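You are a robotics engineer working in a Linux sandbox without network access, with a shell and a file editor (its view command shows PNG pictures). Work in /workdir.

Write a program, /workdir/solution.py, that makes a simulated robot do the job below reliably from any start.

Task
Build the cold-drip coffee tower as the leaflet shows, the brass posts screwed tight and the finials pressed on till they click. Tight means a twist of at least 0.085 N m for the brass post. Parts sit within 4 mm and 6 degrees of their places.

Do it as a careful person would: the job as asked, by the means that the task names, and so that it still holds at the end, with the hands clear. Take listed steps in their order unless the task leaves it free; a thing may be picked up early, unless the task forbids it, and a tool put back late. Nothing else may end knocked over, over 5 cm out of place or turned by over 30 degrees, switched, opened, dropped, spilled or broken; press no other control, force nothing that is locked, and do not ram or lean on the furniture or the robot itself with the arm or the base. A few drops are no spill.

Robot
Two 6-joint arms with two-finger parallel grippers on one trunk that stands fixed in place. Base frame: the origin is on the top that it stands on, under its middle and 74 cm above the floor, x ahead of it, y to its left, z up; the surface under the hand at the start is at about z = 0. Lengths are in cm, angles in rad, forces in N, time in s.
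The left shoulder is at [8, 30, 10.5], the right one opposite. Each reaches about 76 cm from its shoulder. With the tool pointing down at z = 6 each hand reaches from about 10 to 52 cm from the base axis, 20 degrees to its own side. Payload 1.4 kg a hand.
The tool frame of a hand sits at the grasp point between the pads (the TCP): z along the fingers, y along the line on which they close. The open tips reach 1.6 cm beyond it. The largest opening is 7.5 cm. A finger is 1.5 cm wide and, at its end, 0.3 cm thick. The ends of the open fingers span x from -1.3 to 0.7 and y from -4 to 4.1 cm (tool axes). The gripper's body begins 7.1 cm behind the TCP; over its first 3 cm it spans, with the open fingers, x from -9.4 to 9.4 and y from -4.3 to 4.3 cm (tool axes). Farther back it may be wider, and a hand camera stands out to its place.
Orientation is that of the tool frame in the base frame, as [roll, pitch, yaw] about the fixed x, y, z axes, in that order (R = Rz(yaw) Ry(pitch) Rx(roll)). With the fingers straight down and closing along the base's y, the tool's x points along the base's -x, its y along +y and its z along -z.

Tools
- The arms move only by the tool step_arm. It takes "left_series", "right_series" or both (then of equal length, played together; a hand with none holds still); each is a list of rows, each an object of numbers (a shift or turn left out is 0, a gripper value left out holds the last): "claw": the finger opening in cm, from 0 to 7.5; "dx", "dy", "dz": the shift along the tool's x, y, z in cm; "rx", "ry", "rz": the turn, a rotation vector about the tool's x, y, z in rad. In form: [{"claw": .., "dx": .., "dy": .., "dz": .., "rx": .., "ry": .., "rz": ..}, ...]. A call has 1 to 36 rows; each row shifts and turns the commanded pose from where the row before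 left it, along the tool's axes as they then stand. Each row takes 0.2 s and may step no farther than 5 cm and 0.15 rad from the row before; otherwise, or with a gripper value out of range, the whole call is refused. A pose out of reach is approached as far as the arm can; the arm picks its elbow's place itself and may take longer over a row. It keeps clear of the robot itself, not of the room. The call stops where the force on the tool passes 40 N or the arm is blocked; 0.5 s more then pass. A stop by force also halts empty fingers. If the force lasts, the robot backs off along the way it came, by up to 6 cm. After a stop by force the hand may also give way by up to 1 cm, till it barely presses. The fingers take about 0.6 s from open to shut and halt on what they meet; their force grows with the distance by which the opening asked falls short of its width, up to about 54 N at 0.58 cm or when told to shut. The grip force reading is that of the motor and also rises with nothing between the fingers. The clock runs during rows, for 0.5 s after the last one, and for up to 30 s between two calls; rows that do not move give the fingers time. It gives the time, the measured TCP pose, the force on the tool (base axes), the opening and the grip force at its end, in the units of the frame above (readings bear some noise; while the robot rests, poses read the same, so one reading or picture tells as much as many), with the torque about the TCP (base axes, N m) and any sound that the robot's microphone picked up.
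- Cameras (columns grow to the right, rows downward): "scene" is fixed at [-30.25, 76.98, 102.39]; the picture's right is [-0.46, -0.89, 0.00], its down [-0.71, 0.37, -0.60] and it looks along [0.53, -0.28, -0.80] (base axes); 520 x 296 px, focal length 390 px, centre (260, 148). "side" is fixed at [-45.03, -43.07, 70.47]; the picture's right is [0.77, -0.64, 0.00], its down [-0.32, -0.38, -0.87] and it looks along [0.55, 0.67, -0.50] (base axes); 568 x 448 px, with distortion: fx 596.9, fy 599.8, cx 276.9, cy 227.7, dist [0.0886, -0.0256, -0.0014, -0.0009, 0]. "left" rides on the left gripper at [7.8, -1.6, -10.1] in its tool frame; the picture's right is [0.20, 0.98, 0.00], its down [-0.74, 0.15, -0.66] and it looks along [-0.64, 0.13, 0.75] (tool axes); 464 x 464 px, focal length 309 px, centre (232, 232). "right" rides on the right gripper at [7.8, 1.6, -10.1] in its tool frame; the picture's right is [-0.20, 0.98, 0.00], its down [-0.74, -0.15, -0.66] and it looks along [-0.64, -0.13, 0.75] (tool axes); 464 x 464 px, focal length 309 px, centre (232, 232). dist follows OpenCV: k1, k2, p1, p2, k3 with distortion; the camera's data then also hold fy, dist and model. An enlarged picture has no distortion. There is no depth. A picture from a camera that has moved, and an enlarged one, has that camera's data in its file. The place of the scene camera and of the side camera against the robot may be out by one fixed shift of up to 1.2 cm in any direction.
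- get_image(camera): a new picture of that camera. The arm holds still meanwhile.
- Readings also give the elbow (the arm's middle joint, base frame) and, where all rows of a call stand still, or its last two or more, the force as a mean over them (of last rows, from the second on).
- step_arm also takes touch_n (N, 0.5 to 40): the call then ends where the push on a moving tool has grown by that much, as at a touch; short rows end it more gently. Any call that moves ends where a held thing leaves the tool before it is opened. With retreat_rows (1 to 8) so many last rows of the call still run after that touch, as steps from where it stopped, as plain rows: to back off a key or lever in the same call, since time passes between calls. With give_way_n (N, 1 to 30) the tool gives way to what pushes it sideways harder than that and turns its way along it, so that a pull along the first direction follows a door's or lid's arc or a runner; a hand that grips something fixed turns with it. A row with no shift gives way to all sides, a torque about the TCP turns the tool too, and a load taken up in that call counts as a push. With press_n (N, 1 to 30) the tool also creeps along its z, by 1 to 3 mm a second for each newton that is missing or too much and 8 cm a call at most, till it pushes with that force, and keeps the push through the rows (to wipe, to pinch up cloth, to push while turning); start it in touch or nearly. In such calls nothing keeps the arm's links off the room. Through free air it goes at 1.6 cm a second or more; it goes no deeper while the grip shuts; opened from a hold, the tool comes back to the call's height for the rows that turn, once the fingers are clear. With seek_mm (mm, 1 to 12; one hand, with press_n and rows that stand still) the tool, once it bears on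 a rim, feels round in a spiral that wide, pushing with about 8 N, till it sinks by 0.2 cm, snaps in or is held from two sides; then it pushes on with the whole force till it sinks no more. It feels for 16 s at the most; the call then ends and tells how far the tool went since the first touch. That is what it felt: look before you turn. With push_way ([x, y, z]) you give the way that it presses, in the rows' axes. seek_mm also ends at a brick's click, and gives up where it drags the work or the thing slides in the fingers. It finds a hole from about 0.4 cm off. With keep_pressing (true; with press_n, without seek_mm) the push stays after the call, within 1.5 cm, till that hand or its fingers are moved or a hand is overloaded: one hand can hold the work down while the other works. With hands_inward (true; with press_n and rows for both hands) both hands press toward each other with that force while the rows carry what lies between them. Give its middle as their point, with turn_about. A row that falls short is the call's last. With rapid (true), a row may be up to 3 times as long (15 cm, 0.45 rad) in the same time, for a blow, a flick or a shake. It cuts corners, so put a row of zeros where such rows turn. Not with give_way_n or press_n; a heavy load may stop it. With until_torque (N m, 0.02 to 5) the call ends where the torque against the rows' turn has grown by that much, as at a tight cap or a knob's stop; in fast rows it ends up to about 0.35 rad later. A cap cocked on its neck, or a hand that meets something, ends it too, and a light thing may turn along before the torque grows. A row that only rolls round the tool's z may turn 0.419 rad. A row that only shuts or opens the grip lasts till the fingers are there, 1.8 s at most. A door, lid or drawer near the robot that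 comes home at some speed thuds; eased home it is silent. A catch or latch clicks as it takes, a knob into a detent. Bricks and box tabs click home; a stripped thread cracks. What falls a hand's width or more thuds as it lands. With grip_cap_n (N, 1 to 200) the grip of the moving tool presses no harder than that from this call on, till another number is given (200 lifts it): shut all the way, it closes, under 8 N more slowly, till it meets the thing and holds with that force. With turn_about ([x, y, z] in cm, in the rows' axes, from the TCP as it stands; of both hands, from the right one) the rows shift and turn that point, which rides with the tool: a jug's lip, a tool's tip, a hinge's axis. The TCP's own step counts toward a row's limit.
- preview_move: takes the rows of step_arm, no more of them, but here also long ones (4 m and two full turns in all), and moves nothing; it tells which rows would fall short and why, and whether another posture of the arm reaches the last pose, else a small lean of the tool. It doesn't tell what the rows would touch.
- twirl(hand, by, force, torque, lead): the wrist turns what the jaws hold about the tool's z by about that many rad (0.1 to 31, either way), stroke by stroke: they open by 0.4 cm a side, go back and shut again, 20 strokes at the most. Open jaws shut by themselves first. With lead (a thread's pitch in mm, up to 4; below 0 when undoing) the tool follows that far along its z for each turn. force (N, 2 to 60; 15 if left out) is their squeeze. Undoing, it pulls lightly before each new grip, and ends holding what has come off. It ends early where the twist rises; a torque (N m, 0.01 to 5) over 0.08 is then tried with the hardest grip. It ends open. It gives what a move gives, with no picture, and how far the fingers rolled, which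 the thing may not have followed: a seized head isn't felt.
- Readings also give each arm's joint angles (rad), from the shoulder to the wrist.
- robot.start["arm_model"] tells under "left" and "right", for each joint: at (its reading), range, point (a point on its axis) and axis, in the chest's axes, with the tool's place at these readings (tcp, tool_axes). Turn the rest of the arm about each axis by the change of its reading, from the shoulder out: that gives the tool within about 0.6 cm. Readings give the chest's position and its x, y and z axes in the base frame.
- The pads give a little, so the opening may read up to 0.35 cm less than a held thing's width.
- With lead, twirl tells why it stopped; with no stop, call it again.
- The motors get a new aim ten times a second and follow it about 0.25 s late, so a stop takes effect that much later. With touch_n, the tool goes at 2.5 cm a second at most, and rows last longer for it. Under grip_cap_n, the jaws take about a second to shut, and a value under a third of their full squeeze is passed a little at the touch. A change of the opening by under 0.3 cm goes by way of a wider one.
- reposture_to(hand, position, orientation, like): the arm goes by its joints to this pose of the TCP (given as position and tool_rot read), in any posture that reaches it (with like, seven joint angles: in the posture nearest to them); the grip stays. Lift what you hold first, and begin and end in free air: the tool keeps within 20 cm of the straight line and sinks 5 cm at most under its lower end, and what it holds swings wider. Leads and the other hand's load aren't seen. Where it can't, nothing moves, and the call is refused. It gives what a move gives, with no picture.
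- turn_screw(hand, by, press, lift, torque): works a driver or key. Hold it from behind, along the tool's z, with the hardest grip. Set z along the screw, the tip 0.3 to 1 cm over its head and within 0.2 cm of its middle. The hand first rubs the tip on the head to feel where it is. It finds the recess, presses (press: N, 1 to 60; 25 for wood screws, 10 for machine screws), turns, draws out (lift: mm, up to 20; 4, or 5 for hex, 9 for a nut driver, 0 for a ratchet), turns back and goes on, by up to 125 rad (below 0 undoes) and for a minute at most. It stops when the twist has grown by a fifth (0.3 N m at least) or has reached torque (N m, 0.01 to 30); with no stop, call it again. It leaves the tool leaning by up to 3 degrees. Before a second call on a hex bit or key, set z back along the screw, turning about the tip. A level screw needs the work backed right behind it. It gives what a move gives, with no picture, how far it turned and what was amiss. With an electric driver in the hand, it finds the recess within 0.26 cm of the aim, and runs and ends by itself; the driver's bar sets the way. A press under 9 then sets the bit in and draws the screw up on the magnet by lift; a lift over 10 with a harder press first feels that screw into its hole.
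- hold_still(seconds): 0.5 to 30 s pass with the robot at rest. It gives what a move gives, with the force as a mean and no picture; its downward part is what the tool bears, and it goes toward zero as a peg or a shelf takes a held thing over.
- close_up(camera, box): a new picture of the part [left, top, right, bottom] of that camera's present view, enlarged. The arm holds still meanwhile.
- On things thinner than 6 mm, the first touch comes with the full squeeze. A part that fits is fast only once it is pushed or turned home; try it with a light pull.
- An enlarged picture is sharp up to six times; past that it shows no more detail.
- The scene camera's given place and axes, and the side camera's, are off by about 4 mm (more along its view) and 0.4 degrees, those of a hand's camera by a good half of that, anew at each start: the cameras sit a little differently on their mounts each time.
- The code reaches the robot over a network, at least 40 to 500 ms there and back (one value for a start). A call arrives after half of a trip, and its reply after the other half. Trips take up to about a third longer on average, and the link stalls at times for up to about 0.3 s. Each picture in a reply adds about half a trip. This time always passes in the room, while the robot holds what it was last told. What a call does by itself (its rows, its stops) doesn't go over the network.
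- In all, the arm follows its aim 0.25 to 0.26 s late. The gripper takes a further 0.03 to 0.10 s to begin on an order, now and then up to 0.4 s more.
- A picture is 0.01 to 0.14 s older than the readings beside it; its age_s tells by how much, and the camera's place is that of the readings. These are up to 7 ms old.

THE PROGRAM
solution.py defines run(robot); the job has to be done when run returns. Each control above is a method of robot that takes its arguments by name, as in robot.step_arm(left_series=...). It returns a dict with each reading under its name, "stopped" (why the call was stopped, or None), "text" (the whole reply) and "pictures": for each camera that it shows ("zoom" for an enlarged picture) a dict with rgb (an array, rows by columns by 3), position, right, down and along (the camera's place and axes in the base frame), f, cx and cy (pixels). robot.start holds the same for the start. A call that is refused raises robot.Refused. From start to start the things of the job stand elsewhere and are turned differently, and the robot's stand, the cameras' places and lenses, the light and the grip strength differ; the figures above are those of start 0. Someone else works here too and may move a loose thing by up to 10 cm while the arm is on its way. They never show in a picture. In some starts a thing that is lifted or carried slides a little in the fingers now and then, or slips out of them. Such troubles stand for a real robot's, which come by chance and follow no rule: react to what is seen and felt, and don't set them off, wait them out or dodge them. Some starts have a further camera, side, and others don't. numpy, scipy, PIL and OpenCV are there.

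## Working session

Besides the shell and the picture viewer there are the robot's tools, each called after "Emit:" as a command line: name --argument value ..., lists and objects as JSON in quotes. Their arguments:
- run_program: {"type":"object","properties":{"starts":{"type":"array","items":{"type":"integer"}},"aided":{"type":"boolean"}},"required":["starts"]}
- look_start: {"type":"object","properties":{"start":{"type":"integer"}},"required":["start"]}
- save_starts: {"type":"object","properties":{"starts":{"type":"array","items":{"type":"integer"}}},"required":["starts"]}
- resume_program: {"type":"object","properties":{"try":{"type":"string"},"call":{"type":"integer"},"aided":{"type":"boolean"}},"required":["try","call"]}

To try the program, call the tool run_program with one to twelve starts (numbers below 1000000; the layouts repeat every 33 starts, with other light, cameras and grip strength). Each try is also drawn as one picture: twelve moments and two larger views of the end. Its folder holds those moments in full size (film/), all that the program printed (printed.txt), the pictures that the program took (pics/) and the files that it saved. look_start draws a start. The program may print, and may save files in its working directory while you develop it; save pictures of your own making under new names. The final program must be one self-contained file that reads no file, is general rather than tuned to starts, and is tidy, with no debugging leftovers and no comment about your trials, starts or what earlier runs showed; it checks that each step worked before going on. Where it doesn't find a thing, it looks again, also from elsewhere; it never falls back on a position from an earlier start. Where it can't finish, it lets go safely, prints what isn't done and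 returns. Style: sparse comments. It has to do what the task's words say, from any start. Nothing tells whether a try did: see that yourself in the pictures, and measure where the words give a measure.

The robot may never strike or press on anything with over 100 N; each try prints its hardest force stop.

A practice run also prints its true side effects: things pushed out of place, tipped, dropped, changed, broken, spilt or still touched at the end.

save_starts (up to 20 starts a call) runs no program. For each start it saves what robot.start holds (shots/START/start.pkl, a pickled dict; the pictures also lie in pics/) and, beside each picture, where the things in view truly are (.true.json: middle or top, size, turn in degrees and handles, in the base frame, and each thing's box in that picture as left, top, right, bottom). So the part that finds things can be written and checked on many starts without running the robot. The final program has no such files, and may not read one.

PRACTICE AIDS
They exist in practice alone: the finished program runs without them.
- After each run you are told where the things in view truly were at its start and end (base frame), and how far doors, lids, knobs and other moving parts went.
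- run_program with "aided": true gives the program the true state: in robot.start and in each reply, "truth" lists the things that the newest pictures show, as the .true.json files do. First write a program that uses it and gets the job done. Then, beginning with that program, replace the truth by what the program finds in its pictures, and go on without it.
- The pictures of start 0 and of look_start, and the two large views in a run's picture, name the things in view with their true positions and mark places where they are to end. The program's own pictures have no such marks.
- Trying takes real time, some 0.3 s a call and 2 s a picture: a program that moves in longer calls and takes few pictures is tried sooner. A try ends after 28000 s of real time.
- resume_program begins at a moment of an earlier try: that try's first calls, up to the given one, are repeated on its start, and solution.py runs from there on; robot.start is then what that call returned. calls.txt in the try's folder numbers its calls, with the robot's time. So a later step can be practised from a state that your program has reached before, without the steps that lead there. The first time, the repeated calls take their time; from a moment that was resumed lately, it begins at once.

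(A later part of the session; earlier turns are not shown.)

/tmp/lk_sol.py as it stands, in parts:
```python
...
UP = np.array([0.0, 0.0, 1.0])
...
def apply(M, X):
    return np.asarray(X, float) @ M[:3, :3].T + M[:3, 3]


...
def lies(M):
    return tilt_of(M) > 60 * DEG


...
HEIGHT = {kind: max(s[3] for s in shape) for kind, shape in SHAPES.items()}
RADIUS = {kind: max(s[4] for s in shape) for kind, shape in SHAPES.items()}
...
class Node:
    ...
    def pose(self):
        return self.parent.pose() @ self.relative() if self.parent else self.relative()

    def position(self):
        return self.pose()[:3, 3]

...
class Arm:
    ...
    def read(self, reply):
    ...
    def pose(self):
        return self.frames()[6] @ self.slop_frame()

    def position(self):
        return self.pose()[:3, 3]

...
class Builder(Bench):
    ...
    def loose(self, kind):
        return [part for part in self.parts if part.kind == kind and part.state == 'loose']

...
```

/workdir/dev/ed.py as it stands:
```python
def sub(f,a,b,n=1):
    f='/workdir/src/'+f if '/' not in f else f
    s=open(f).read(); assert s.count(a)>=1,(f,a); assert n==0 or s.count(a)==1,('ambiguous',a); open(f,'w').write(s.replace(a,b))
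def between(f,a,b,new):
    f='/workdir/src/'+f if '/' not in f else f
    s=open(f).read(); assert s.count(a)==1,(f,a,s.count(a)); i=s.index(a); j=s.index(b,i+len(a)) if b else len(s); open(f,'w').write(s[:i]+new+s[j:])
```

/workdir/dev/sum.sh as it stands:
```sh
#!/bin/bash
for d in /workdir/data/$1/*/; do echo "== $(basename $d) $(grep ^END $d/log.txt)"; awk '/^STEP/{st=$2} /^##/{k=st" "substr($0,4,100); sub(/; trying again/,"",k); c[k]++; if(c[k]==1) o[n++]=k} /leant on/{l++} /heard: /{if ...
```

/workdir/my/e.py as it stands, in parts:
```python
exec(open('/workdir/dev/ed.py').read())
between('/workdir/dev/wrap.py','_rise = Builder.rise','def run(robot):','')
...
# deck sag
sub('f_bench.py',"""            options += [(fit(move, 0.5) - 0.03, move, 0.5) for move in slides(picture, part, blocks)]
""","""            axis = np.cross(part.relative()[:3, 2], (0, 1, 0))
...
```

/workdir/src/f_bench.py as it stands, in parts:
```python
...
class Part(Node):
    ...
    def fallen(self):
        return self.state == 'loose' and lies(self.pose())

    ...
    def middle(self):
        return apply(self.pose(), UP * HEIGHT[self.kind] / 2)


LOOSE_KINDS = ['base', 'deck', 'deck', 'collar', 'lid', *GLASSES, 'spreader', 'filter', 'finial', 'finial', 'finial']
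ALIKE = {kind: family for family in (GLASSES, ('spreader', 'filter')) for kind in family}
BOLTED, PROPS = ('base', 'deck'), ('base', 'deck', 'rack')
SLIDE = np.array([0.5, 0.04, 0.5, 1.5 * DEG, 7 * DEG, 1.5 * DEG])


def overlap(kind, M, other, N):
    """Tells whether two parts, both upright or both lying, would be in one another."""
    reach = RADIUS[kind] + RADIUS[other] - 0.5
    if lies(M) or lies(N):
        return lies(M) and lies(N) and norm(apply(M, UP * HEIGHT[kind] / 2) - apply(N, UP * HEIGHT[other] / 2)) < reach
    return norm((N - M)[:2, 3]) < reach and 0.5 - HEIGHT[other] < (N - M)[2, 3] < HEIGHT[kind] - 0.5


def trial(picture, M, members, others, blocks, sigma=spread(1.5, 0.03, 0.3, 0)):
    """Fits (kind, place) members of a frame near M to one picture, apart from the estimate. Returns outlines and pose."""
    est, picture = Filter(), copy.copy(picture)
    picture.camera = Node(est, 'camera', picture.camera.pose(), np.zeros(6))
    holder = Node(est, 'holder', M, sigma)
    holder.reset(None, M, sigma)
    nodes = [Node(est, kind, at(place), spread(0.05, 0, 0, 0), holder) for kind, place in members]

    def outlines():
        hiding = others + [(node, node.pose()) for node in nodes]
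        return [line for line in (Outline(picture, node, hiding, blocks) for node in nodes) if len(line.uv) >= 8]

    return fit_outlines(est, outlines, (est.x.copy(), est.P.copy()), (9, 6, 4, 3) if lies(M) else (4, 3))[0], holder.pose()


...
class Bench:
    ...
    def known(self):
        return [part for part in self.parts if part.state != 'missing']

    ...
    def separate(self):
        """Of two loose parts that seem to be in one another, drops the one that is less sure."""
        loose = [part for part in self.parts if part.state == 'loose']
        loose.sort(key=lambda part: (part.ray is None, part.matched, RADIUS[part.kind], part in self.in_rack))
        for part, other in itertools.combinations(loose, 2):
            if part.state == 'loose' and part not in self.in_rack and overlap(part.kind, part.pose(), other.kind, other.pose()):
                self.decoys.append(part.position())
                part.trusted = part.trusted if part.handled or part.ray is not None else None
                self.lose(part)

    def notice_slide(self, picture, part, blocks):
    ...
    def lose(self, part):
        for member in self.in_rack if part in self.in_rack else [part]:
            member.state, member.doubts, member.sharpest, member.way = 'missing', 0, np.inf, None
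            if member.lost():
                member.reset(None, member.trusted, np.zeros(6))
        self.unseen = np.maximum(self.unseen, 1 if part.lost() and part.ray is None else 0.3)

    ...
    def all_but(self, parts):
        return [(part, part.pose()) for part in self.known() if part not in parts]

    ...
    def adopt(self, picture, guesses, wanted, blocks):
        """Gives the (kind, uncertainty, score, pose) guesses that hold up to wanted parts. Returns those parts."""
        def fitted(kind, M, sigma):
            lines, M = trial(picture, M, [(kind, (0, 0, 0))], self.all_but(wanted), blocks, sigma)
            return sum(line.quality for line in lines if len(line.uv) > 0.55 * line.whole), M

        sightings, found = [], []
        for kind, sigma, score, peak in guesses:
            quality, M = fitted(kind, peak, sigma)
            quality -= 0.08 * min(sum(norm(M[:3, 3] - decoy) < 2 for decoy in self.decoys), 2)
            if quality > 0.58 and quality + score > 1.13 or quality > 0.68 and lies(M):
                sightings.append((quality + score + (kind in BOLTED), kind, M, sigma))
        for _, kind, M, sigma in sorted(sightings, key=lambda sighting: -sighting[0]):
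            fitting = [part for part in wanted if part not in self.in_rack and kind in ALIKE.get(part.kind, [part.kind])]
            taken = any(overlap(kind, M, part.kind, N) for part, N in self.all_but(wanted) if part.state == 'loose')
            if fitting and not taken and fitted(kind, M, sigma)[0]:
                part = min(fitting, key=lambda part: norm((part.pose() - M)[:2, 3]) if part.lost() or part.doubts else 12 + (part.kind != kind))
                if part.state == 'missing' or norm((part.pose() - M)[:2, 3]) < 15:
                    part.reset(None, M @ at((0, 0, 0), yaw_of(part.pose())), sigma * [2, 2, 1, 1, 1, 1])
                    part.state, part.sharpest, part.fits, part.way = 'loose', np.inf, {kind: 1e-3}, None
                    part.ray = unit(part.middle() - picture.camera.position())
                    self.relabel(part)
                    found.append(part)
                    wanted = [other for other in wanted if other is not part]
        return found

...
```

```bash
cd /workdir && bash dev/sum.sh 034; cat dev/mock.py | head -80
```

```text
== 113 END 2 calls 211 t 548.9 cpu 153
   1x 0 the brass slipped out of the fingers
   3x 0 no way to carry the brass
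   4x 1 no way to carry the brass
   15x 2 no way to carry the brass
== 138 END 2 calls 189 t 545.4 cpu 96
   1x 1 the brass slipped out of the fingers
   3x 1 no way to carry the brass
   15x 2 no way to carry the brass
== 200 END 2 calls 278 t 724.9 cpu 148
   3x 0 the brass slipped out of the fingers
   1x 0 the brass has to be taken in another way
   3x 1 no way to carry the brass
   1x 1 the brass has to be taken in another way
   15x 2 no way to carry the brass
== 201 END 3 calls 270 t 660.3 cpu 51
   1x 0 the brass slipped out of the fingers
   1x 0 no way to carry the brass
== 202 END 3 calls 261 t 723.3 cpu 57
   1x 0 the brass slipped out of the fingers
== 203 END 3 calls 252 t 635.6 cpu 50
   1x 0 the brass slipped out of the fingers
== 204 END 2 calls 178 t 479.3 cpu 84
   1x 2 the brass slipped out of the fingers
   14x 2 no way to carry the brass
== 205 END 3 calls 224 t 538.1 cpu 42
   1x 1 the brass slipped out of the fingers
   leant 0  [1 thud]
== 206 END 3 calls 240 t 540.4 cpu 45
   1x 1 the brass slipped out of the fingers
== 207 END 3 calls 354 t 778.5 cpu 91
   1x 0 the brass slipped out of the fingers
   1x 0 a pose is out of the left arm's reach
   2x 0 the brass has to be taken anew
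   1x 2 the brass is not where it was
   leant 0  [0 thud]
== 209 END 2 calls 190 t 489.4 cpu 96
   1x 2 the brass slipped out of the fingers
   14x 2 no way to carry the brass
== 210 END 3 calls 252 t 587.8 cpu 45
   1x 0 the brass slipped out of the fingers
"""kinematic dry run from a survey checkpoint: python dev/mock.py RUN S [S..]"""
import sys,os,subprocess,json,pickle
src=''.join(open(f).read() for f in sorted(__import__('glob').glob('/workdir/src/[a-z]_*.py')))+open('/workdir/dev/wrap.py').read().replace('#CFG#','CFG.update(views=False,pics=999)')
open('/tmp/mock_sol.py','w').write(src);exec(compile(src,'/tmp/mock_sol.py','exec'))
class Refused(Exception): pass
class R:
    Refused=Refused
    def __init__(s,b):
        s.start={};s.t=0;s.b=b
        s.M={k:links(k,a.q)[6] for k,a in b.arms.items()};s.w={k:7.5 for k in SIDES};s.turn=0
        for k,a in b.arms.items(): a.command=a.reading=s.M[k]
    def step_arm(s,**kw):
        out=dict(stopped=None,text='');b=s.b
        for k in SIDES:
            rows=kw.get(k+'_series',[]);assert len(rows)<=36
            for r in rows:
                d=np.array([r.get(a,0.) for a in('dx','dy','dz','rx','ry','rz')]);assert norm(d[:3])<=5 and norm(d[3:])<=0.15
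                if 'until_torque' in kw:
                    s.turn+=norm(d[3:])
                    if s.turn>18.8: out['stopped']='torque';break
                s.M[k]=s.M[k]@frame(rot(d[3:]),d[:3]);s.t+=0.2
                assert slack(joints_for(k,s.M[k]))>-0.03,(k,joints_for(k,s.M[k]))
                if 'claw' in r:
                    s.w[k]=r['claw']
                    if r['claw']==0: s.w[k]=GRIPS[min([p for p in b.parts if p.kind in GRIPS and (p.state=='loose' or p.kind=='brass')],key=lambda p:norm(apply(p.pose(),UP*GRIPS[p.kind][0])-b.arms[k].position())-(4.4 if p.kind=='deck' else 0)).kind][1]
            if b.arms[k].load and b.arms[k].load.kind=='brass': s.turn=0
            q=joints_for(k,s.M[k]);g=SIDES[k]
            out.update({k+'_position':[float(v) for v in s.M[k][:3,3].round(2)],k+'_tool_rot':list(Rotation.from_matrix(s.M[k][:3,:3]).as_euler('xyz')),k+'_width':s.w[k],k+'_joint angles':[-g*q[0],q[1],0,q[2]+np.pi/2,q[3],g*q[4]+np.pi/2,-g*q[5]],k+'_contact_force':[0,0,0],k+'_wrist_torque':[0,0,0.3*(s.turn>18.8)],k+'_finger_force':0})
        s.t+=0.5;out['time_s']=round(s.t,1)
        return out
    def get_image(s,camera): return dict(pictures={camera:None})
    def close_up(s,camera,box): return dict(pictures={'zoom':None})
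def study(b,name,data,wary=False):
    for p in b.parts: p.matched=True
    return {}
Bench.study=study
Builder.press_home=lambda b,arm:None
FRICTION[:]=0;BACKLASH[0]=1e-9
def load(run_,S,k=0):
    b,steps,n=_load(f'/workdir/data/{run_}/{S}/ck{k:02d}.pkl',None);b.clicked=False;b.daring=0
    for a in b.arms.values(): a.refused=[]
    b.decoys=[]
    for p in b.parts: p.homes=[]
    for p in b.parts+[b.rack]:
        if not hasattr(p,"ray"):
            p.ray,p.handled=None,False;p.trusted=p.pose() if p.ever_seen else None
            if p.ever_seen: b.known_free+=list(p.position()[:2]+circle(max(RADIUS[p.kind],4),8))
            if p is b.rack and p.ever_seen: p.state="loose"
    b.robot=Spy(R(b));return b,steps
if __name__=='__main__':
  for S in sys.argv[2:]:
    os.makedirs(f'/tmp/mock{S}',exist_ok=True);os.chdir(f'/tmp/mock{S}');_LOG[0]=None;_T0[0]=time.process_time()
    b,steps=load(sys.argv[1],S)
    try:
        while steps:
            log('STEP',19-len(steps),steps[0]);b.fit(b.seat_for(steps[0]));steps.pop(0)
        b.leave()
    except Exception: log(traceback.format_exc())
    L=open('log.txt').read()
    _print(S,'left',steps[:1],'calls',b.robot.n,'t',b.robot.t,'cpu %.0f'%(time.process_time()-_T0[0]),'takes',L.count('> take'),sorted(set(l for l in L.split('\n') if l.startswith('##') or 'Error' in l)),flush=True)
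```

```bash
cd /workdir && sed -n 200,338p src/a_geom.py; cat src/b_est.py
```

```text
        return (enter < leave) & ~((a > 0) & (b > 0)).any(1)


def box(x, y, z):
    return list(itertools.product(x, y, z))


def rod(a, b, radius):
    a, b = np.array(a, float), np.array(b, float)
    across = np.linalg.svd((b - a)[None])[2][1:]
    return [p + r for p in (a, b) for r in circle(radius * 1.05, 8) @ across]


def finger(sign):
    tip, waist, root = box((-0.6, 0.7), (0, 0.3), [1.6]), box((-3.2, 0.7), (0, 0.8), [-1.1]), box((-8.6, 0.7), (0.1, 2.7), [-6.3])
    return [Block(np.array(piece) * [1, sign, 1]) for piece in (tip + waist, waist + root)]


FINGERS = {1: finger(1), -1: finger(-1)}
PALM = [Block(box((-9.4, 1.0), (-4.8, 4.8), (-9.0, -6.3))), Block(rod((-4.4, 0, -9), (-4.4, 0, -20), 3.4))]
HAND_CAMERA = {side: [Block(box((7.3, 10.2), (-1.6 * s - 1.4, -1.6 * s + 1.4), (-12.7, -9.7))),
                      Block(rod((0, 0, -9), (8.7, -1.6 * s, -11.6), 0.9))] for side, s in SIDES.items()}
LINK_BLOCKS = [Block(rod((0, 0, -10.4), (0, 0, -9), 3.3) + rod((0.7, 0, -1), (1, 0, 3.6), 4.8)),
               Block(box((-3.6, 3.6), (-4.2, 4.2), (0, 30))),
               Block(box((-3.5, 8), (-4.2, 4.2), (-3.6, 8.5)) + box([27.5], (-3.6, 3.6), (2.8, 9.4))),
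               Block(box((-2, 11), (-4.2, 4.2), (-3.4, 3.6)) + box((3.5, 11), (-3.2, 3.2), [10]))]


def arm_blocks(side, frames, width):
    """The pieces of an arm, each with its frame."""
    tool = frames[6]
    pieces = [(block, tool @ at((0, sign * width / 2, 0))) for sign in (1, -1) for block in FINGERS[sign]]
    return pieces + [(block, tool) for block in PALM + HAND_CAMERA[side]] + list(zip(LINK_BLOCKS, frames))


MAST = [Block(rod((0, 0, 0), (0, 0, 9), 5.4)), Block(rod((1, 0, 8), (-16, 0, 55), 2.6)), Block(box((-19, -6), (-6, 6), (54, 68)))]


# ---------------------------------------------------------------- the parts

def solid(z0, z1, r0, r1=None, bore=0.0, edges='bts', xy=(0, 0)):
    """A frustum. Its edges that show: b bottom, t top, s sides, i top of the bore, j bottom of the bore."""
    return (*xy, z0, z1, r0, r0 if r1 is None else r1, bore, edges)


def post(shoulder, top):
    return [solid(0.02, shoulder, 0.84), solid(shoulder, top - 0.43, 0.396, edges='s'), solid(top - 0.43, top, 0.4, 0.23, edges='ts')]


def cap(radius, bore):
    return [solid(0, 0.7, radius - 0.515, radius - 0.33, bore=bore, edges='bs'), solid(0.7, 1.68, radius, bore=bore, edges='btsi')]


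def footed_glass(radius, foot, height):
    return [solid(0.06, 0.3, 1.772, 1.9, edges='b'), solid(0.3, foot, 1.9, edges='s'),
            solid(foot, height, radius, bore=radius - 0.25, edges='btsi')]


BOLTS = circle(5.5, 3)
RACK = [(kind, (x, y, 0.8)) for kind, y in (('brass', -2.8), ('black', 2.8)) for x in (-8.75, -3.25, 2.25)] + [('valve', (8.75, 0, 1.1))]
SHAPES = {
    'base': [solid(0, 1.21, 8.58, edges='b'), solid(1.21, 2.39, 8.58, bore=2.92, edges='btsi')]
    + [solid(2.4, 3.55, 0.29, edges='s', xy=xy) for xy in BOLTS],
    'deck': [solid(0, 1.0, 6.995, bore=2.01, edges='btsij')] + [solid(1.0, 1.0, 0.48, edges='t', xy=xy) for xy in BOLTS],
    'brass': post(9.2, 11.8),
    'black': post(8.8, 11.0),
    'valve': [solid(0, 1.7, 0.3, edges='s'), solid(1.7, 2.13, 0.888, edges='bt'), solid(2.15, 7.5, 0.26, edges='s'),
              solid(7.5, 9.0, 0.49, edges='bs'), solid(9.0, 9.4, 0.49, 0.3, edges='ts')],
    'finial': [solid(0, 1.55, 0.893, edges='bs'), solid(1.55, 2.2, 0.9, 0.51, edges='ts')],
    'beaker': [solid(0.17, 7.4, 2.797, bore=2.55, edges='btsi')],
    'narrow': footed_glass(2.39, 1.7, 6.6),
    'wide': footed_glass(2.894, 1.76, 7.2),
    'collar': cap(2.78, 1.2),
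    'spreader': cap(2.385, 0.3),
    'lid': cap(2.88, 0.735),
    'filter': [solid(0.09, 0.36, 1.98, edges='bt'), solid(0.36, 2.6, 0.296, edges='s'), solid(2.6, 3.7, 0.538)],
    'rack': [solid(0, 0.8, 3.4, xy=(x, y)) for x in (-8.75, -3.25, 2.25, 8.75) for y in (-2.8, 2.8)] + [solid(0.8, 2.8, 1.2, xy=(8.75, 0))],
}
GLASSES = ('beaker', 'narrow', 'wide')
HEIGHT = {kind: max(s[3] for s in shape) for kind, shape in SHAPES.items()}
RADIUS = {kind: max(s[4] for s in shape) for kind, shape in SHAPES.items()}
LYING = {'valve': 93.4 * DEG, 'filter': 113.2 * DEG, **dict.fromkeys(('brass', 'black', 'finial', *GLASSES), 90 * DEG)}


def lift_of(kind, tilt):
    """The height of a part's origin when it is tilted and touches the table."""
    return max(r * np.sin(tilt) - z * np.cos(tilt) for s in SHAPES[kind] for z, r in zip(s[2:4], s[4:6]))


def outline(kind, eye, focal, gap):
    """Points on the edges that a part shows to the eye (in its own frame), and the edges' directions there."""
    points, ways = [], []
    for x, y, z0, z1, r0, r1, bore, edges in SHAPES[kind]:
        d = eye - [x, y, (z0 + z1) / 2]
        per_cm, level = focal / norm(d) / gap, np.hypot(d[0], d[1])
        for edge in edges:
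            if edge == 's':
                cosine = ((r0 + r1) / 2 + (r1 - r0) / (z1 - z0) * d[2]) / level
                if abs(cosine) > 0.95:
                    continue
                count = int(np.clip((z1 - z0) * per_cm * level / norm(d), 1, 40))
                u = (np.arange(count)[:, None] + 0.5) / count * 0.9 + 0.05
                for a in np.arctan2(d[1], d[0]) + np.array([-1, 1]) * np.arccos(cosine):
                    low = np.array([x + r0 * np.cos(a), y + r0 * np.sin(a), z0])
                    way = np.array([x + r1 * np.cos(a), y + r1 * np.sin(a), z1]) - low
                    points.append(low + u * way)
                    ways.append(np.tile(unit(way), (count, 1)))
            else:
                r, z = {'b': (r0, z0), 't': (r1, z1), 'i': (bore, z1), 'j': (bore, z0)}[edge]
                ring = circle(1, int(np.clip(6.3 * r * per_cm, 6, 140)))
                points.append(np.c_[[x, y] + r * ring, np.full(len(ring), z)])
                ways.append(np.c_[-ring[:, 1], ring[:, 0], np.zeros(len(ring))])
    return np.vstack(points), np.vstack(ways)


def hidden_by(kind, X, eye, margin=0.03):
    """Which points the part hides from the eye (all in its own frame)."""
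    hidden, D = np.zeros(len(X), bool), eye - X
    for x, y, z0, z1, r0, r1, bore, _ in SHAPES[kind]:
        if z1 == z0:
            continue
        P, r = X[:, :2] - [x, y], min(r0, r1) - margin
        with np.errstate(all='ignore'):
            ta, tb = (z0 + margin - X[:, 2]) / D[:, 2], (z1 - margin - X[:, 2]) / D[:, 2]
            a, b = (D[:, :2] ** 2).sum(1), (P * D[:, :2]).sum(1)
            root = np.sqrt(b * b - a * ((P * P).sum(1) - r * r))
            enter = np.maximum(np.maximum(np.minimum(ta, tb), (-b - root) / a), 0)
            leave = np.minimum(np.minimum(np.maximum(ta, tb), (-b + root) / a), 1)
            through = enter < leave
            if bore:
                ends = [norm(P + D[:, :2] * t[:, None], axis=1) for t in (enter, leave)]
                through &= np.maximum(*ends) > bore + margin
        hidden |= through
    return hidden


def on_silhouette(kind, X, way, eye):
    aside = 0.15 * unit(np.cross(way, X - eye))
    return ~(hidden_by(kind, 2 * (X + aside) - eye, eye) & hidden_by(kind, 2 * (X - aside) - eye, eye))


# ---------------------------------------------------------------- the estimate

class Filter:
    """The mean and covariance of everything that is not known exactly."""

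    def __init__(self):
        self.x, self.P = np.zeros(0), np.zeros((0, 0))

    def grow(self, sigma):
        block = slice(len(self.x), len(self.x) + len(sigma))
        self.x, self.P = np.r_[self.x, np.zeros(len(sigma))], block_diag(self.P, np.diag(np.square(sigma)))
        return block

    def measure(self, G, residual, sigma):
        gain = self.P @ G.T @ np.linalg.inv(G @ self.P @ G.T + np.diag(np.square(sigma)))
        self.x, self.P = self.x + gain @ residual, self.P - gain @ G @ self.P

    def fade(self, block, keep, sigma):
        """Keeps that share of what is known of a block and adds fresh uncertainty."""
        self.x[block] *= keep
        self.P[block] *= np.reshape(keep, (-1, 1))
        self.P[:, block] *= keep
        self.P[block, block] += np.diag(np.square(sigma))


def spread(xy, z, tilt, yaw):
    return np.array([xy, xy, z, tilt * DEG, tilt * DEG, yaw * DEG])


class Node:
    """A rigid thing, with an uncertain pose in its parent's frame."""

    def __init__(self, est, kind, local, sigma, parent=None):
        self.est, self.kind, self.local, self.parent = est, kind, local, parent
        self.block = est.grow(sigma)

    def relative(self):
        x = self.est.x[self.block]
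        return self.local @ frame(rot(x[3:]), x[:3])

    def pose(self):
        return self.parent.pose() @ self.relative() if self.parent else self.relative()

    def position(self):
        return self.pose()[:3, 3]

    def jacobian(self):
        J = self.parent.jacobian() if self.parent else np.zeros((6, len(self.est.x)))
        J[:, self.block] += adjoint(self.pose())
        return J

    def loosen(self, sigma, about=None):
        """Lets it have moved, about its own frame or one given in its parent's."""
        A = np.eye(6) if about is None else adjoint(inverse(self.relative()) @ about)
        self.est.P[self.block, self.block] += A @ np.diag(np.square(sigma)) @ A.T

    def reset(self, parent, local, sigma):
        """Starts afresh from a pose, with an uncertainty along the parent's axes."""
        self.parent, self.local = parent, local
        self.est.fade(self.block, 0.0, np.zeros(6))
        self.loosen(sigma, at(local[:3, 3]))

    def attach(self, parent):
        """Changes the parent and keeps the pose, with all that is known of it."""
        M, J = self.pose(), self.jacobian()
        F = np.eye(len(self.est.x))
        F[self.block] = adjoint(inverse(M)) @ (J - parent.jacobian() if parent else J)
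        self.est.P = F @ self.est.P @ F.T
        self.est.x[self.block] = 0
        self.parent, self.local = parent, inverse(parent.pose()) @ M if parent else M

    def motion_against(self, other, M):
        """How the state moves this node against the other, as a small motion of the frame M."""
        return adjoint(inverse(M)) @ (self.jacobian() - other.jacobian() if other else self.jacobian())


# ---------------------------------------------------------------- pictures

class Picture:
    def __init__(self, camera, data):
        self.camera, self.rgb = camera, np.asarray(data['rgb'], np.float32)
        self.focal = np.array([data['f'], data.get('fy', data['f'])])
        self.centre, self.size = np.array([data['cx'], data['cy']]), np.array(self.rgb.shape[1::-1])
        self.smooth = cv2.GaussianBlur(self.rgb, (0, 0), 0.7)
        self.known = data.get('known', np.ones(self.rgb.shape[:2], bool))
        self.levels = {}

    def project(self, X, C=None):
        """Pixels and depths of points."""
        c = apply(inverse(self.camera.pose() if C is None else C), X)
        return c[..., :2] / np.maximum(c[..., 2:], 0.1) * self.focal + self.centre, c[..., 2]

    def coarseness(self, point):
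        """The size of a pixel at that point."""
        return norm(point - self.camera.position()) / self.focal[0]

    def on_plane(self, uv, z):
        C = self.camera.pose()
        rays = np.c_[(uv - self.centre) / self.focal, np.ones(len(uv))] @ C[:3, :3].T
        return C[:3, 3] + rays * ((z - C[2, 3]) / np.minimum(rays[:, 2], -1e-3))[:, None]

    def inside(self, uv, border=3):
        x, y = np.clip(uv, 0, self.size - 1).astype(int).T
        return ((uv > border) & (uv < self.size - border)).all(-1) & self.known[y, x]

    def steps(self, uv, normal, reach):
        """The offsets and strengths of the clearest edges across each point of an outline."""
        s = np.arange(-reach - 1, reach + 1.01, 0.5)
        along, profile = normal[:, ::-1] * [1, -1], 0
        for k in (-1.2, 0, 1.2):
            at_ = ((uv + k * along - 0.5)[:, None] + s[:, None] * normal[:, None]).astype(np.float32)
            profile = profile + cv2.remap(self.smooth, at_, None, cv2.INTER_LINEAR, borderMode=cv2.BORDER_REPLICATE) / 3
        g = norm(profile[:, 2:] - profile[:, :-2], axis=2)
        a, b, c = g[:, :-2], g[:, 1:-1], g[:, 2:]
        strength = np.where((b >= a) & (b > c), b * b / (b * b + (2 + 0.025 * profile[:, 2:-2].mean(2)) ** 2), 0)
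        offset = s[2:-2] + 0.25 * (a - c) / np.minimum(a - 2 * b + c, -1e-6)
        light = profile.mean(2) + 5
        offset += 0.4 * (light[:, 4:] - light[:, :-4]) / (light[:, 4:] + light[:, :-4])  # blur lets the brighter side grow
        rank = strength * (1 + 0.05 * np.log1p(b))
        best = np.argsort(-rank, axis=1)[:, :4]
        return np.take_along_axis(offset, best, 1), np.take_along_axis(strength, best, 1)

    def edge_maps(self, scale):
        """Edge strength by direction (eight of them), in a copy of the picture shrunk by scale."""
        if scale not in self.levels:
            small = cv2.resize(self.rgb, None, fx=1 / scale, fy=1 / scale, interpolation=cv2.INTER_AREA)
            small = cv2.GaussianBlur(small, (0, 0), 0.9)
            gx, gy = cv2.Sobel(small, -1, 1, 0) / 8, cv2.Sobel(small, -1, 0, 1) / 8
            xx, xy, yy = (gx * gx).sum(2), (gx * gy).sum(2), (gy * gy).sum(2)
            floor = xx + yy + (2 + 0.025 * small.mean(2)) ** 2
            self.levels[scale] = np.array([np.maximum((xx - yy) * np.float32(np.cos(a)) + 2 * xy * np.float32(np.sin(a)), 0) / floor
                                           for a in np.arange(8) * np.pi / 4])
        return self.levels[scale]


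def direction_bin(normal):
    return np.round(np.arctan2(normal[..., 1], normal[..., 0]) * 8 / np.pi).astype(int) % 8


class Outline:
    """The edges of one part that one picture should show."""

    def __init__(self, picture, part, others, blocks, gap=3.5):
        self.picture, self.part = picture, part
        C, self.M = picture.camera.pose(), part.pose()
        eye = C[:3, 3]
        own_eye = apply(inverse(self.M), eye)
        local, way = outline(part.kind, own_eye, picture.focal[0], gap)
        X = apply(self.M, local)
        uv, depth = picture.project(X, C)
        shown = ~hidden_by(part.kind, local, own_eye)
        self.whole = shown.sum()
        keep = np.flatnonzero(shown & picture.inside(uv) & (depth > 2))
        for other, M in others:
            clear = other.kind in GLASSES and isinstance(part.parent, Arm)  # what is held shows through a glass
            if other is not part and not clear and len(keep) and self.may_hide(other, M, eye):
                A = inverse(M)
                keep = keep[~hidden_by(other.kind, apply(A, X[keep]), apply(A, eye))]
        for block, M in blocks:
            if len(keep):
                A = inverse(M)
                keep = keep[~block.hides(apply(A, X[keep]), apply(A, eye), 0.12)]
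        X, self.uv, depth = X[keep], uv[keep], depth[keep]
        along = unit(picture.project(X + 0.01 * way[keep] @ self.M[:3, :3].T, C)[0] - self.uv)
        self.normal = along[:, ::-1] * [-1, 1]
        across = self.normal * picture.focal
        pull = np.c_[across, -((self.uv - picture.centre) * self.normal).sum(1)] / depth[:, None] @ C[:3, :3].T
        self.middle = X.mean(0) if len(X) else self.M[:3, 3]
        self.rows = np.c_[pull, np.cross(X - self.middle, pull)]
        self.G = part.motion_against(picture.camera, at(self.middle))
        self.ray, self.quality, self.shares = self.middle - eye, 0.0, np.ones(len(X))
        if part.kind == 'collar':  # black on black hardly shows
            self.shares[~on_silhouette(part.kind, local[keep], way[keep], own_eye)] = 0.15

    def may_hide(self, other, M, eye):
        mine, theirs = apply(self.M, UP * HEIGHT[self.part.kind] / 2) - eye, apply(M, UP * HEIGHT[other.kind] / 2) - eye
        sizes = [np.hypot(RADIUS[kind], HEIGHT[kind] / 2) for kind in (self.part.kind, other.kind)]
        return norm(unit(mine) - unit(theirs)) < 1.3 * (sizes[0] / norm(mine) + sizes[1] / norm(theirs))

    def model_error(self):
        pixel = norm(self.ray) / self.picture.focal[0]
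        size = np.hypot(RADIUS[self.part.kind], HEIGHT[self.part.kind] / 2)
        sideways = np.hypot(0.01, 0.15 * pixel)
        shift = sideways ** 2 * np.eye(3) + np.outer(self.ray, self.ray) * (sideways / size) ** 2
        return block_diag(shift, np.eye(3) * (sideways / size) ** 2)

    def pixel_jacobian(self):
        C = self.picture.camera.pose()
        c = self.ray @ C[:3, :3]
        return np.c_[np.eye(2), -c[:2] / c[2]] * self.picture.focal[:, None] / c[2] @ C[:3, :3].T @ self.G[:3]

    def best_shift(self, covariance):
        """Where the whole outline fits best, within three sigma of where it is expected."""
        reach = min(3 * np.sqrt(np.linalg.eigvalsh(covariance)[1]) + 2, 200)
        size = self.uv.std(0).min()
        scale = 2 ** int(np.clip(np.log2(max(min(reach / 8, size / 4), 1)), 0, 3))
        n = int(reach / scale) + 1
        maps = np.pad(self.picture.edge_maps(scale), ((0, 0), (n + 1, n + 1), (n + 1, n + 1)))
        score = sum(maps[k, y + 1:y + 2 * n + 2, x + 1:x + 2 * n + 2]
                    for (x, y), k in zip((self.uv / scale).astype(int), direction_bin(self.normal))) / len(self.uv)
        shifts = np.stack(np.meshgrid(*[np.arange(-n, n + 1.0) * scale] * 2), -1)
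        distance = (shifts @ np.linalg.inv(covariance + np.eye(2) * scale ** 2) * shifts).sum(-1)
        best = np.unravel_index(np.argmax(score - 0.01 * distance), score.shape)
        return shifts[best], score[best], scale


def fit_outlines(est, make, prior, reaches):
    """Moves the state till the outlines lie on edges. Returns them, with the covariance that follows."""
    x0, P0 = prior
    for reach in reaches:
        lines = make()
        if not lines:
            return [], P0
        G = np.vstack([line.G for line in lines])
        S = G @ P0 @ G.T + block_diag(*[line.model_error() for line in lines])
        mean, d = G @ (x0 - est.x), np.zeros(len(G))
        steps = [line.picture.steps(line.uv, line.normal, reach) for line in lines]
        for width in np.geomspace(reach / 2, 0.8, 7):
            H, b = [], []
            for line, (offset, strength), move in zip(lines, steps, d.reshape(-1, 6)):
                miss = offset - (line.rows @ move)[:, None]
                weight = strength * np.exp(-0.5 * (miss / width) ** 2)
                line.quality = np.average(weight.max(1), weights=line.shares)
                weight = weight / (weight.sum(1, keepdims=True) + 0.25) / (0.9 * width) ** 2
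                H.append(line.rows.T * weight.sum(1) @ line.rows)
                b.append(line.rows.T @ (weight * miss).sum(1))
            H = block_diag(*H)
            K = np.linalg.inv(np.eye(len(G)) + H @ S)
            pull = K @ (np.concatenate(b) + H @ (d - mean))
            d = mean + S @ pull
        est.x = x0 + P0 @ G.T @ pull
    P = P0 - P0 @ G.T @ K @ H @ G @ P0
    return lines, (P + P.T) / 2


def track(est, pairs, parts, blocks, least=0.42, search=True):
    """Corrects the estimate by (picture, part) pairs. Returns the outlines; those under least were not used."""
    def outlines(chosen):
        others = [(part, part.pose()) for part in parts]
        lines = [Outline(picture, part, others, blocks) for picture, part in chosen]
        return [line for line in lines if len(line.uv) >= 8]

    prior = est.x.copy(), est.P.copy()
    for line in sorted(outlines(pairs if search else []), key=lambda line: -len(line.uv)):
        for line in outlines([(line.picture, line.part)]):
            G = line.pixel_jacobian()
            covariance = G @ est.P @ G.T
            if np.trace(covariance) > 1.5 ** 2:
                shift, score, scale = line.best_shift(covariance)
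                if score > least:
                    est.measure(G, shift, [scale, scale])
    lines, P = fit_outlines(est, lambda: outlines(pairs), prior, (7 if search else 4, 3))
    good = [line for line in lines if line.quality >= least]
    if len(good) < len(lines):
        again, P = fit_outlines(est, lambda: outlines([(line.picture, line.part) for line in good]), prior, (3,))
        lines = again + [line for line in lines if line not in good]
        if not again:
            est.x = prior[0]
    est.P = P
    return lines
```

```bash
cd /workdir && ls runs | sed 's/_start.*//' | sort | uniq -c | tr '\n' ' '; echo; for f in data/0{20,22,23,24,26,27,29,33}/*/log.txt; do awk -v f=$f '/^STEP/{st=$2" "$3} / > (take|set_down|put_aside)/{ph=$2} /^   [0-9]+ t[0-9]+ step/{last=$0} /^##.*(slipped|hangs by)/{match(last,/\[[^]]*\]/); print f, st, ph, substr(last,RSTART,RLENGTH), substr($0,4,30)}' $f; done | cut -c6-140
```

```text
      1 003       1 004       1 005       1 006       3 007       1 008      12 009       4 020       1 021      12 027       4 028      12 029       1 030      12 031       1 032      12 033      12 034 
022/3/log.txt 8 spreader take [28.18, -35.48, 12.35] the spreader slipped out of th
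022/3/log.txt 12 deck set_down [37.43, -18.65, 20.67] the deck slipped out of the fi
022/7/log.txt 12 deck take [45.57, 68.62, 11.05] the deck slipped out of the fi
023/20/log.txt 14 finial set_down [22.43, 23.5, 30.7] the finial slipped out of the 
023/21/log.txt 10 black set_down [28.79, -1.95, 26.36] the black slipped out of the f
023/24/log.txt 8 spreader set_down [27.04, 9.47, 26.26] the spreader slipped out of th
026/22/log.txt 5 deck take [41.57, 45.97, 11.24] the deck slipped out of the fi
026/29/log.txt 2 brass take [28.29, 9.35, 17.59] the brass slipped out of the f
026/31/log.txt 3 beaker set_down [33.73, 16.42, 22.86] the beaker slipped out of the 
026/31/log.txt 17 valve set_down [34.35, 22.71, 41.15] the valve slipped out of the f
026/32/log.txt 6 narrow take [51.74, -6.99, 14.4] the narrow slipped out of the 
027/33/log.txt 1 brass take [18.91, 49.8, 17.4] the brass slipped out of the f
027/36/log.txt 10 black set_down [32.73, -7.0, 27.76] the black slipped out of the f
029/46/log.txt 12 deck take [37.55, 77.02, 11.88] the deck slipped out of the fi
029/46/log.txt 12 deck take [40.74, 69.66, 11.64] the deck slipped out of the fi
029/46/log.txt 15 finial set_down [21.66, 36.48, 19.83] the finial slipped out of the 
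029/46/log.txt 16 wide take [13.07, 18.3, 15.22] the wide slipped out of the fi
033/113/log.txt 0 brass take [27.57, 35.45, 17.91] the brass slipped out of the f
```

```bash
cd /workdir && for s in 022/3 022/7 023/20 023/21 023/24 026/22 026/29 026/31 026/32 027/33 027/36 029/46 033/113; do echo "$s $(grep ^END data/$s/log.txt) | $(grep '^##' data/$s/log.txt | cut -c4-40 | uniq -c | tr -s ' ' | tr '\n' ';' | cut -c1-260)"; done; cat runs/031_start*/printed.txt | head -40
```

```text
022/3 END 12 calls 894 t 1527.2 cpu 293 |  1 the beaker has to be taken anew; tryi; 1 the spreader slipped out of the finge; 3 no clear way for the left arm; trying; 1 the deck slipped out of the fingers; ; 5 the deck is not found; trying again;
022/7 END 13 calls 550 t 1187.7 cpu 129 |  1 the deck slipped out of the fingers; ; 1 the left arm was stopped: stopped in ; 1 the finial did not click; trying agai; 1 the tower is not where it was; trying; 1 the finial is not seen in the fingers; 3 the tower is not where it was; trying; 1 no place to
023/20 END 15 calls 645 t 1139.7 cpu 111 |  1 the finial slipped out of the fingers; 1 the left arm was stopped: out of reac; 3 the finial is not where it was; tryin; 5 the left arm was stopped: stopped in ; 1 the finial is not where it was; tryin;
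023/21 END 11 calls 782 t 1725.0 cpu 188 |  1 the beaker has to be taken in another; 1 the filter is not found; trying again; 1 the black slipped out of the fingers;; 3 the black is not found; trying again;
023/24 END 19 calls 630 t 1105.9 cpu 83 |  2 the brass is not seen in the fingers;; 1 the brass has to be set down in anoth; 1 the brass has to be taken anew; tryin; 1 the spreader slipped out of the finge;
026/22 END 19 calls 618 t 1215.0 cpu 103 |  1 the deck slipped out of the fingers; ;
026/29 END 19 calls 835 t 1552.2 cpu 290 |  1 the brass slipped out of the fingers;; 1 the brass is not found; trying again; 1 no way to carry the brass; trying aga; 1 the brass has to be taken anew; tryin;
026/31 END 17 calls 1047 t 2305.7 cpu 561 |  1 the beaker has to be taken in another; 1 the left arm was stopped: stopped in ; 1 the beaker slipped out of the fingers; 1 the beaker has to be taken anew; tryi; 1 the valve slipped out of the fingers;; 2 no way to carry the valve; trying aga; 1 the valve d
026/32 END 19 calls 634 t 1369.8 cpu 103 |  1 the beaker has to be taken in another; 1 the narrow slipped out of the fingers; 2 the left arm was stopped: out of reac;
027/33 END 19 calls 762 t 1293.4 cpu 116 |  1 the brass slipped out of the fingers;; 1 the valve does not go in; trying agai;
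027/36 END 12 calls 524 t 1136.5 cpu 104 |  1 the black slipped out of the fingers;; 3 the deck is not seen in the fingers; ; 1 no place to put the deck down; trying; 3 the deck is not seen in the fingers; ; 1 no place to put the deck down; trying; 3 the deck is not seen in the fingers; ;
029/46 END 19 calls 725 t 1297.1 cpu 128 |  2 the deck slipped out of the fingers; ; 5 the left arm was stopped: out of reac; 1 the finial slipped out of the fingers; 1 the wide slipped out of the fingers; ;
033/113 END 1 calls 109 t 298.9 cpu 121 |  1 the brass slipped out of the fingers;; 15 no way to carry the brass; trying aga;
the narrow is not where it was; trying again
the narrow is not where it was; trying again
the left arm was stopped: out of reach; trying again
the left arm was stopped: out of reach; trying again
the left arm was stopped: out of reach; trying again
the finial has to be taken anew; trying again
the brass post hangs by its pin; trying again
the brass has to be taken anew; trying again
the deck slipped out of the fingers; trying again
the lid slipped out of the fingers; trying again
the filter has to be taken in another way; trying again
the finial has to be taken in another way; trying again
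the beaker does not go in; trying again
the beaker has to be taken anew; trying again
no clear way for the right arm; trying again
the brass does not go in; trying again
the left arm was stopped: out of reach; trying again
the lid has to be taken in another way; trying again
the brass slipped out of the fingers; trying again
the black slipped out of the fingers; trying again
the black is not where it was; trying again
```

```bash
cd /workdir && cp -r src src_bak_034 && cat dev/ed.py && cat > /tmp/e1.py <<'EOF'
exec(open('/workdir/dev/ed.py').read())
# A: no duplicates of built parts
sub('f_bench.py', """        loose = [part for part in self.parts if part.state == 'loose']
        loose.sort(key=lambda part: (part.ray is None, part.matched, RADIUS[part.kind], part in self.in_rack))
        for part, other in itertools.combinations(loose, 2):
            if part.state == 'loose' and part not in self.in_rack and overlap(part.kind, part.pose(), other.kind, other.pose()):
                self.decoys.append(part.position())
                part.trusted = part.trusted if part.handled or part.ray is not None else None
                self.lose(part)
""", """        parts = [part for part in self.known() if part.state != 'held' and (part.state == 'built' or not part.way)]
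        parts.sort(key=lambda part: (part.state == 'built', part.ray is None, part.matched, RADIUS[part.kind], part in self.in_rack))
        for part, other in itertools.combinations(parts, 2):
            if part.state == 'loose' and part not in self.in_rack and other.overlaps(part.kind, part.pose()):
                self.decoys.append(part.position())
                part.trusted = part.trusted if part.handled or part.ray is not None else None
                self.lose(part)
""")
sub('f_bench.py', '''"""Of two loose parts that seem to be in one another, drops the one that is less sure."""''', '''"""Of two parts that seem to be in one another, drops the one that is less sure."""''')
between('f_bench.py', "def overlap(kind, M, other, N):", "def trial(", "")
sub('f_bench.py', """        return apply(self.pose(), UP * HEIGHT[self.kind] / 2)

""", '''        return apply(self.pose(), UP * HEIGHT[self.kind] / 2)

    def overlaps(self, kind, M):
        """Tells whether a part of that kind at M, upright or lying like this one, would be in it."""
        N, reach = self.pose(), RADIUS[kind] + RADIUS[self.kind] - 0.5
        if self.state == 'held' or self.state == 'built' and abs(RADIUS[kind] - RADIUS[self.kind]) > 0.55:
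            return False
        if lies(M) or lies(N):
            return lies(M) and lies(N) and norm(apply(M, UP * HEIGHT[kind] / 2) - self.middle()) < reach
        shared = min(M[2, 3] + HEIGHT[kind], N[2, 3] + HEIGHT[self.kind]) - max(M[2, 3], N[2, 3])
        return norm((N - M)[:2, 3]) < reach and shared > (0.75 * min(HEIGHT[kind], HEIGHT[self.kind]) if self.state == 'built' else 0.5)

''')
sub('f_bench.py', """            taken = any(overlap(kind, M, part.kind, N) for part, N in self.all_but(wanted) if part.state == 'loose')
""", """            taken = any(part.overlaps(kind, M) for part in self.known() if part not in wanted)
""")
EOF
python /tmp/e1.py && grep -n "overlap" src/*.py
```

```text
def sub(f,a,b,n=1):
    f='/workdir/src/'+f if '/' not in f else f
    s=open(f).read(); assert s.count(a)>=1,(f,a); assert n==0 or s.count(a)==1,('ambiguous',a); open(f,'w').write(s.replace(a,b))
def between(f,a,b,new):
    f='/workdir/src/'+f if '/' not in f else f
    s=open(f).read(); assert s.count(a)==1,(f,a,s.count(a)); i=s.index(a); j=s.index(b,i+len(a)) if b else len(s); open(f,'w').write(s[:i]+new+s[j:])
src/f_bench.py:36:    def overlaps(self, kind, M):
src/f_bench.py:345:            if part.state == 'loose' and part not in self.in_rack and other.overlaps(part.kind, part.pose()):
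src/f_bench.py:475:            taken = any(part.overlaps(kind, M) for part in self.known() if part not in wanted)
```

```bash
cd /workdir && cat > /tmp/e2.py <<'EOF'
exec(open('/workdir/dev/ed.py').read())
between('f_bench.py', "    def overlaps(self, kind, M):", "\nLOOSE_KINDS", '''    def overlaps(self, kind, M):
        """Tells whether a part of that kind at M would be in this one."""
        gap, reach = apply(M, UP * HEIGHT[kind] / 2) - self.middle(), RADIUS[kind] + RADIUS[self.kind] - 0.5
        if self.state != 'loose':
            return self.state == 'built' and abs(HEIGHT[kind] - HEIGHT[self.kind]) < 1 and norm(gap) < 2
        if lies(M) or self.fallen():
            return lies(M) and self.fallen() and norm(gap) < reach
        return norm(gap[:2]) < reach and abs(gap[2]) < (HEIGHT[kind] + HEIGHT[self.kind]) / 2 - 0.5

''')
sub('f_bench.py', "        parts = [part for part in self.known() if part.state != 'held' and (part.state == 'built' or not part.way)]\n", "        parts = [part for part in self.known() if part.state == 'built' or not part.way]\n")
EOF
python /tmp/e2.py && sed -n 25,55p src/f_bench.py && for s in 113 138 200 204 209; do ls data/034/$s/looks | tail -3 | tr '\n' ' '; echo; done; grep -n "INJECT" data/034/*/log.txt | cut -c1-100
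```

```text
    def fallen(self):
        return self.state == 'loose' and lies(self.pose())

    def least(self):
        """The quality from which an outline counts as this part. Many a corner looks a little like a finial."""
        return 0.55 if self.kind == 'finial' and self.state == 'loose' else 0.42

    def middle(self):
        return apply(self.pose(), UP * HEIGHT[self.kind] / 2)

    def overlaps(self, kind, M):
        """Tells whether a part of that kind at M would be in this one."""
        gap, reach = apply(M, UP * HEIGHT[kind] / 2) - self.middle(), RADIUS[kind] + RADIUS[self.kind] - 0.5
        if self.state != 'loose':
            return self.state == 'built' and abs(HEIGHT[kind] - HEIGHT[self.kind]) < 1 and norm(gap) < 2
        if lies(M) or self.fallen():
            return lies(M) and self.fallen() and norm(gap) < reach
        return norm(gap[:2]) < reach and abs(gap[2]) < (HEIGHT[kind] + HEIGHT[self.kind]) / 2 - 0.5


LOOSE_KINDS = ['base', 'deck', 'deck', 'collar', 'lid', *GLASSES, 'spreader', 'filter', 'finial', 'finial', 'finial']
ALIKE = {kind: family for family in (GLASSES, ('spreader', 'filter')) for kind in family}
BOLTED, PROPS = ('base', 'deck'), ('base', 'deck', 'rack')
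SLIDE = np.array([0.5, 0.04, 0.5, 1.5 * DEG, 7 * DEG, 1.5 * DEG])


def trial(picture, M, members, others, blocks, sigma=spread(1.5, 0.03, 0.3, 0)):
    """Fits (kind, place) members of a frame near M to one picture, apart from the estimate. Returns outlines and pose."""
    est, picture = Filter(), copy.copy(picture)
    picture.camera = Node(est, 'camera', picture.camera.pose(), np.zeros(6))
0207.pkl 0209.pkl 0211.pkl 
0185.pkl 0187.pkl 0189.pkl 
0274.pkl 0276.pkl 0278.pkl 
0174.pkl 0176.pkl 0178.pkl 
0186.pkl 0188.pkl 0190.pkl 
data/034/113/log.txt:38:INJECT brass [42.07 16.91  9.42] u 1.00
data/034/138/log.txt:107:INJECT brass [29.22 59.17  9.19] u 0.00
data/034/200/log.txt:38:INJECT brass [41.47 17.    9.31] u 1.00
data/034/201/log.txt:36:INJECT brass [ 41.92 -13.16   9.38] u 1.00
data/034/202/log.txt:103:INJECT brass [22.64 10.17  9.17] u 0.00
data/034/203/log.txt:43:INJECT brass [32.34  2.91  9.42] u 0.00
data/034/204/log.txt:173:INJECT brass [29.29 64.8   9.23] u 0.00
data/034/205/log.txt:131:INJECT brass [34.36 47.97 10.01] u 0.67
data/034/206/log.txt:154:INJECT brass [28.31 50.98  9.04] u 0.00
data/034/207/log.txt:44:INJECT brass [25.66 45.14  9.29] u 0.00
data/034/209/log.txt:185:INJECT brass [31.14 12.01  9.33] u 0.00
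data/034/210/log.txt:38:INJECT brass [42.5  16.85  9.33] u 1.00
```

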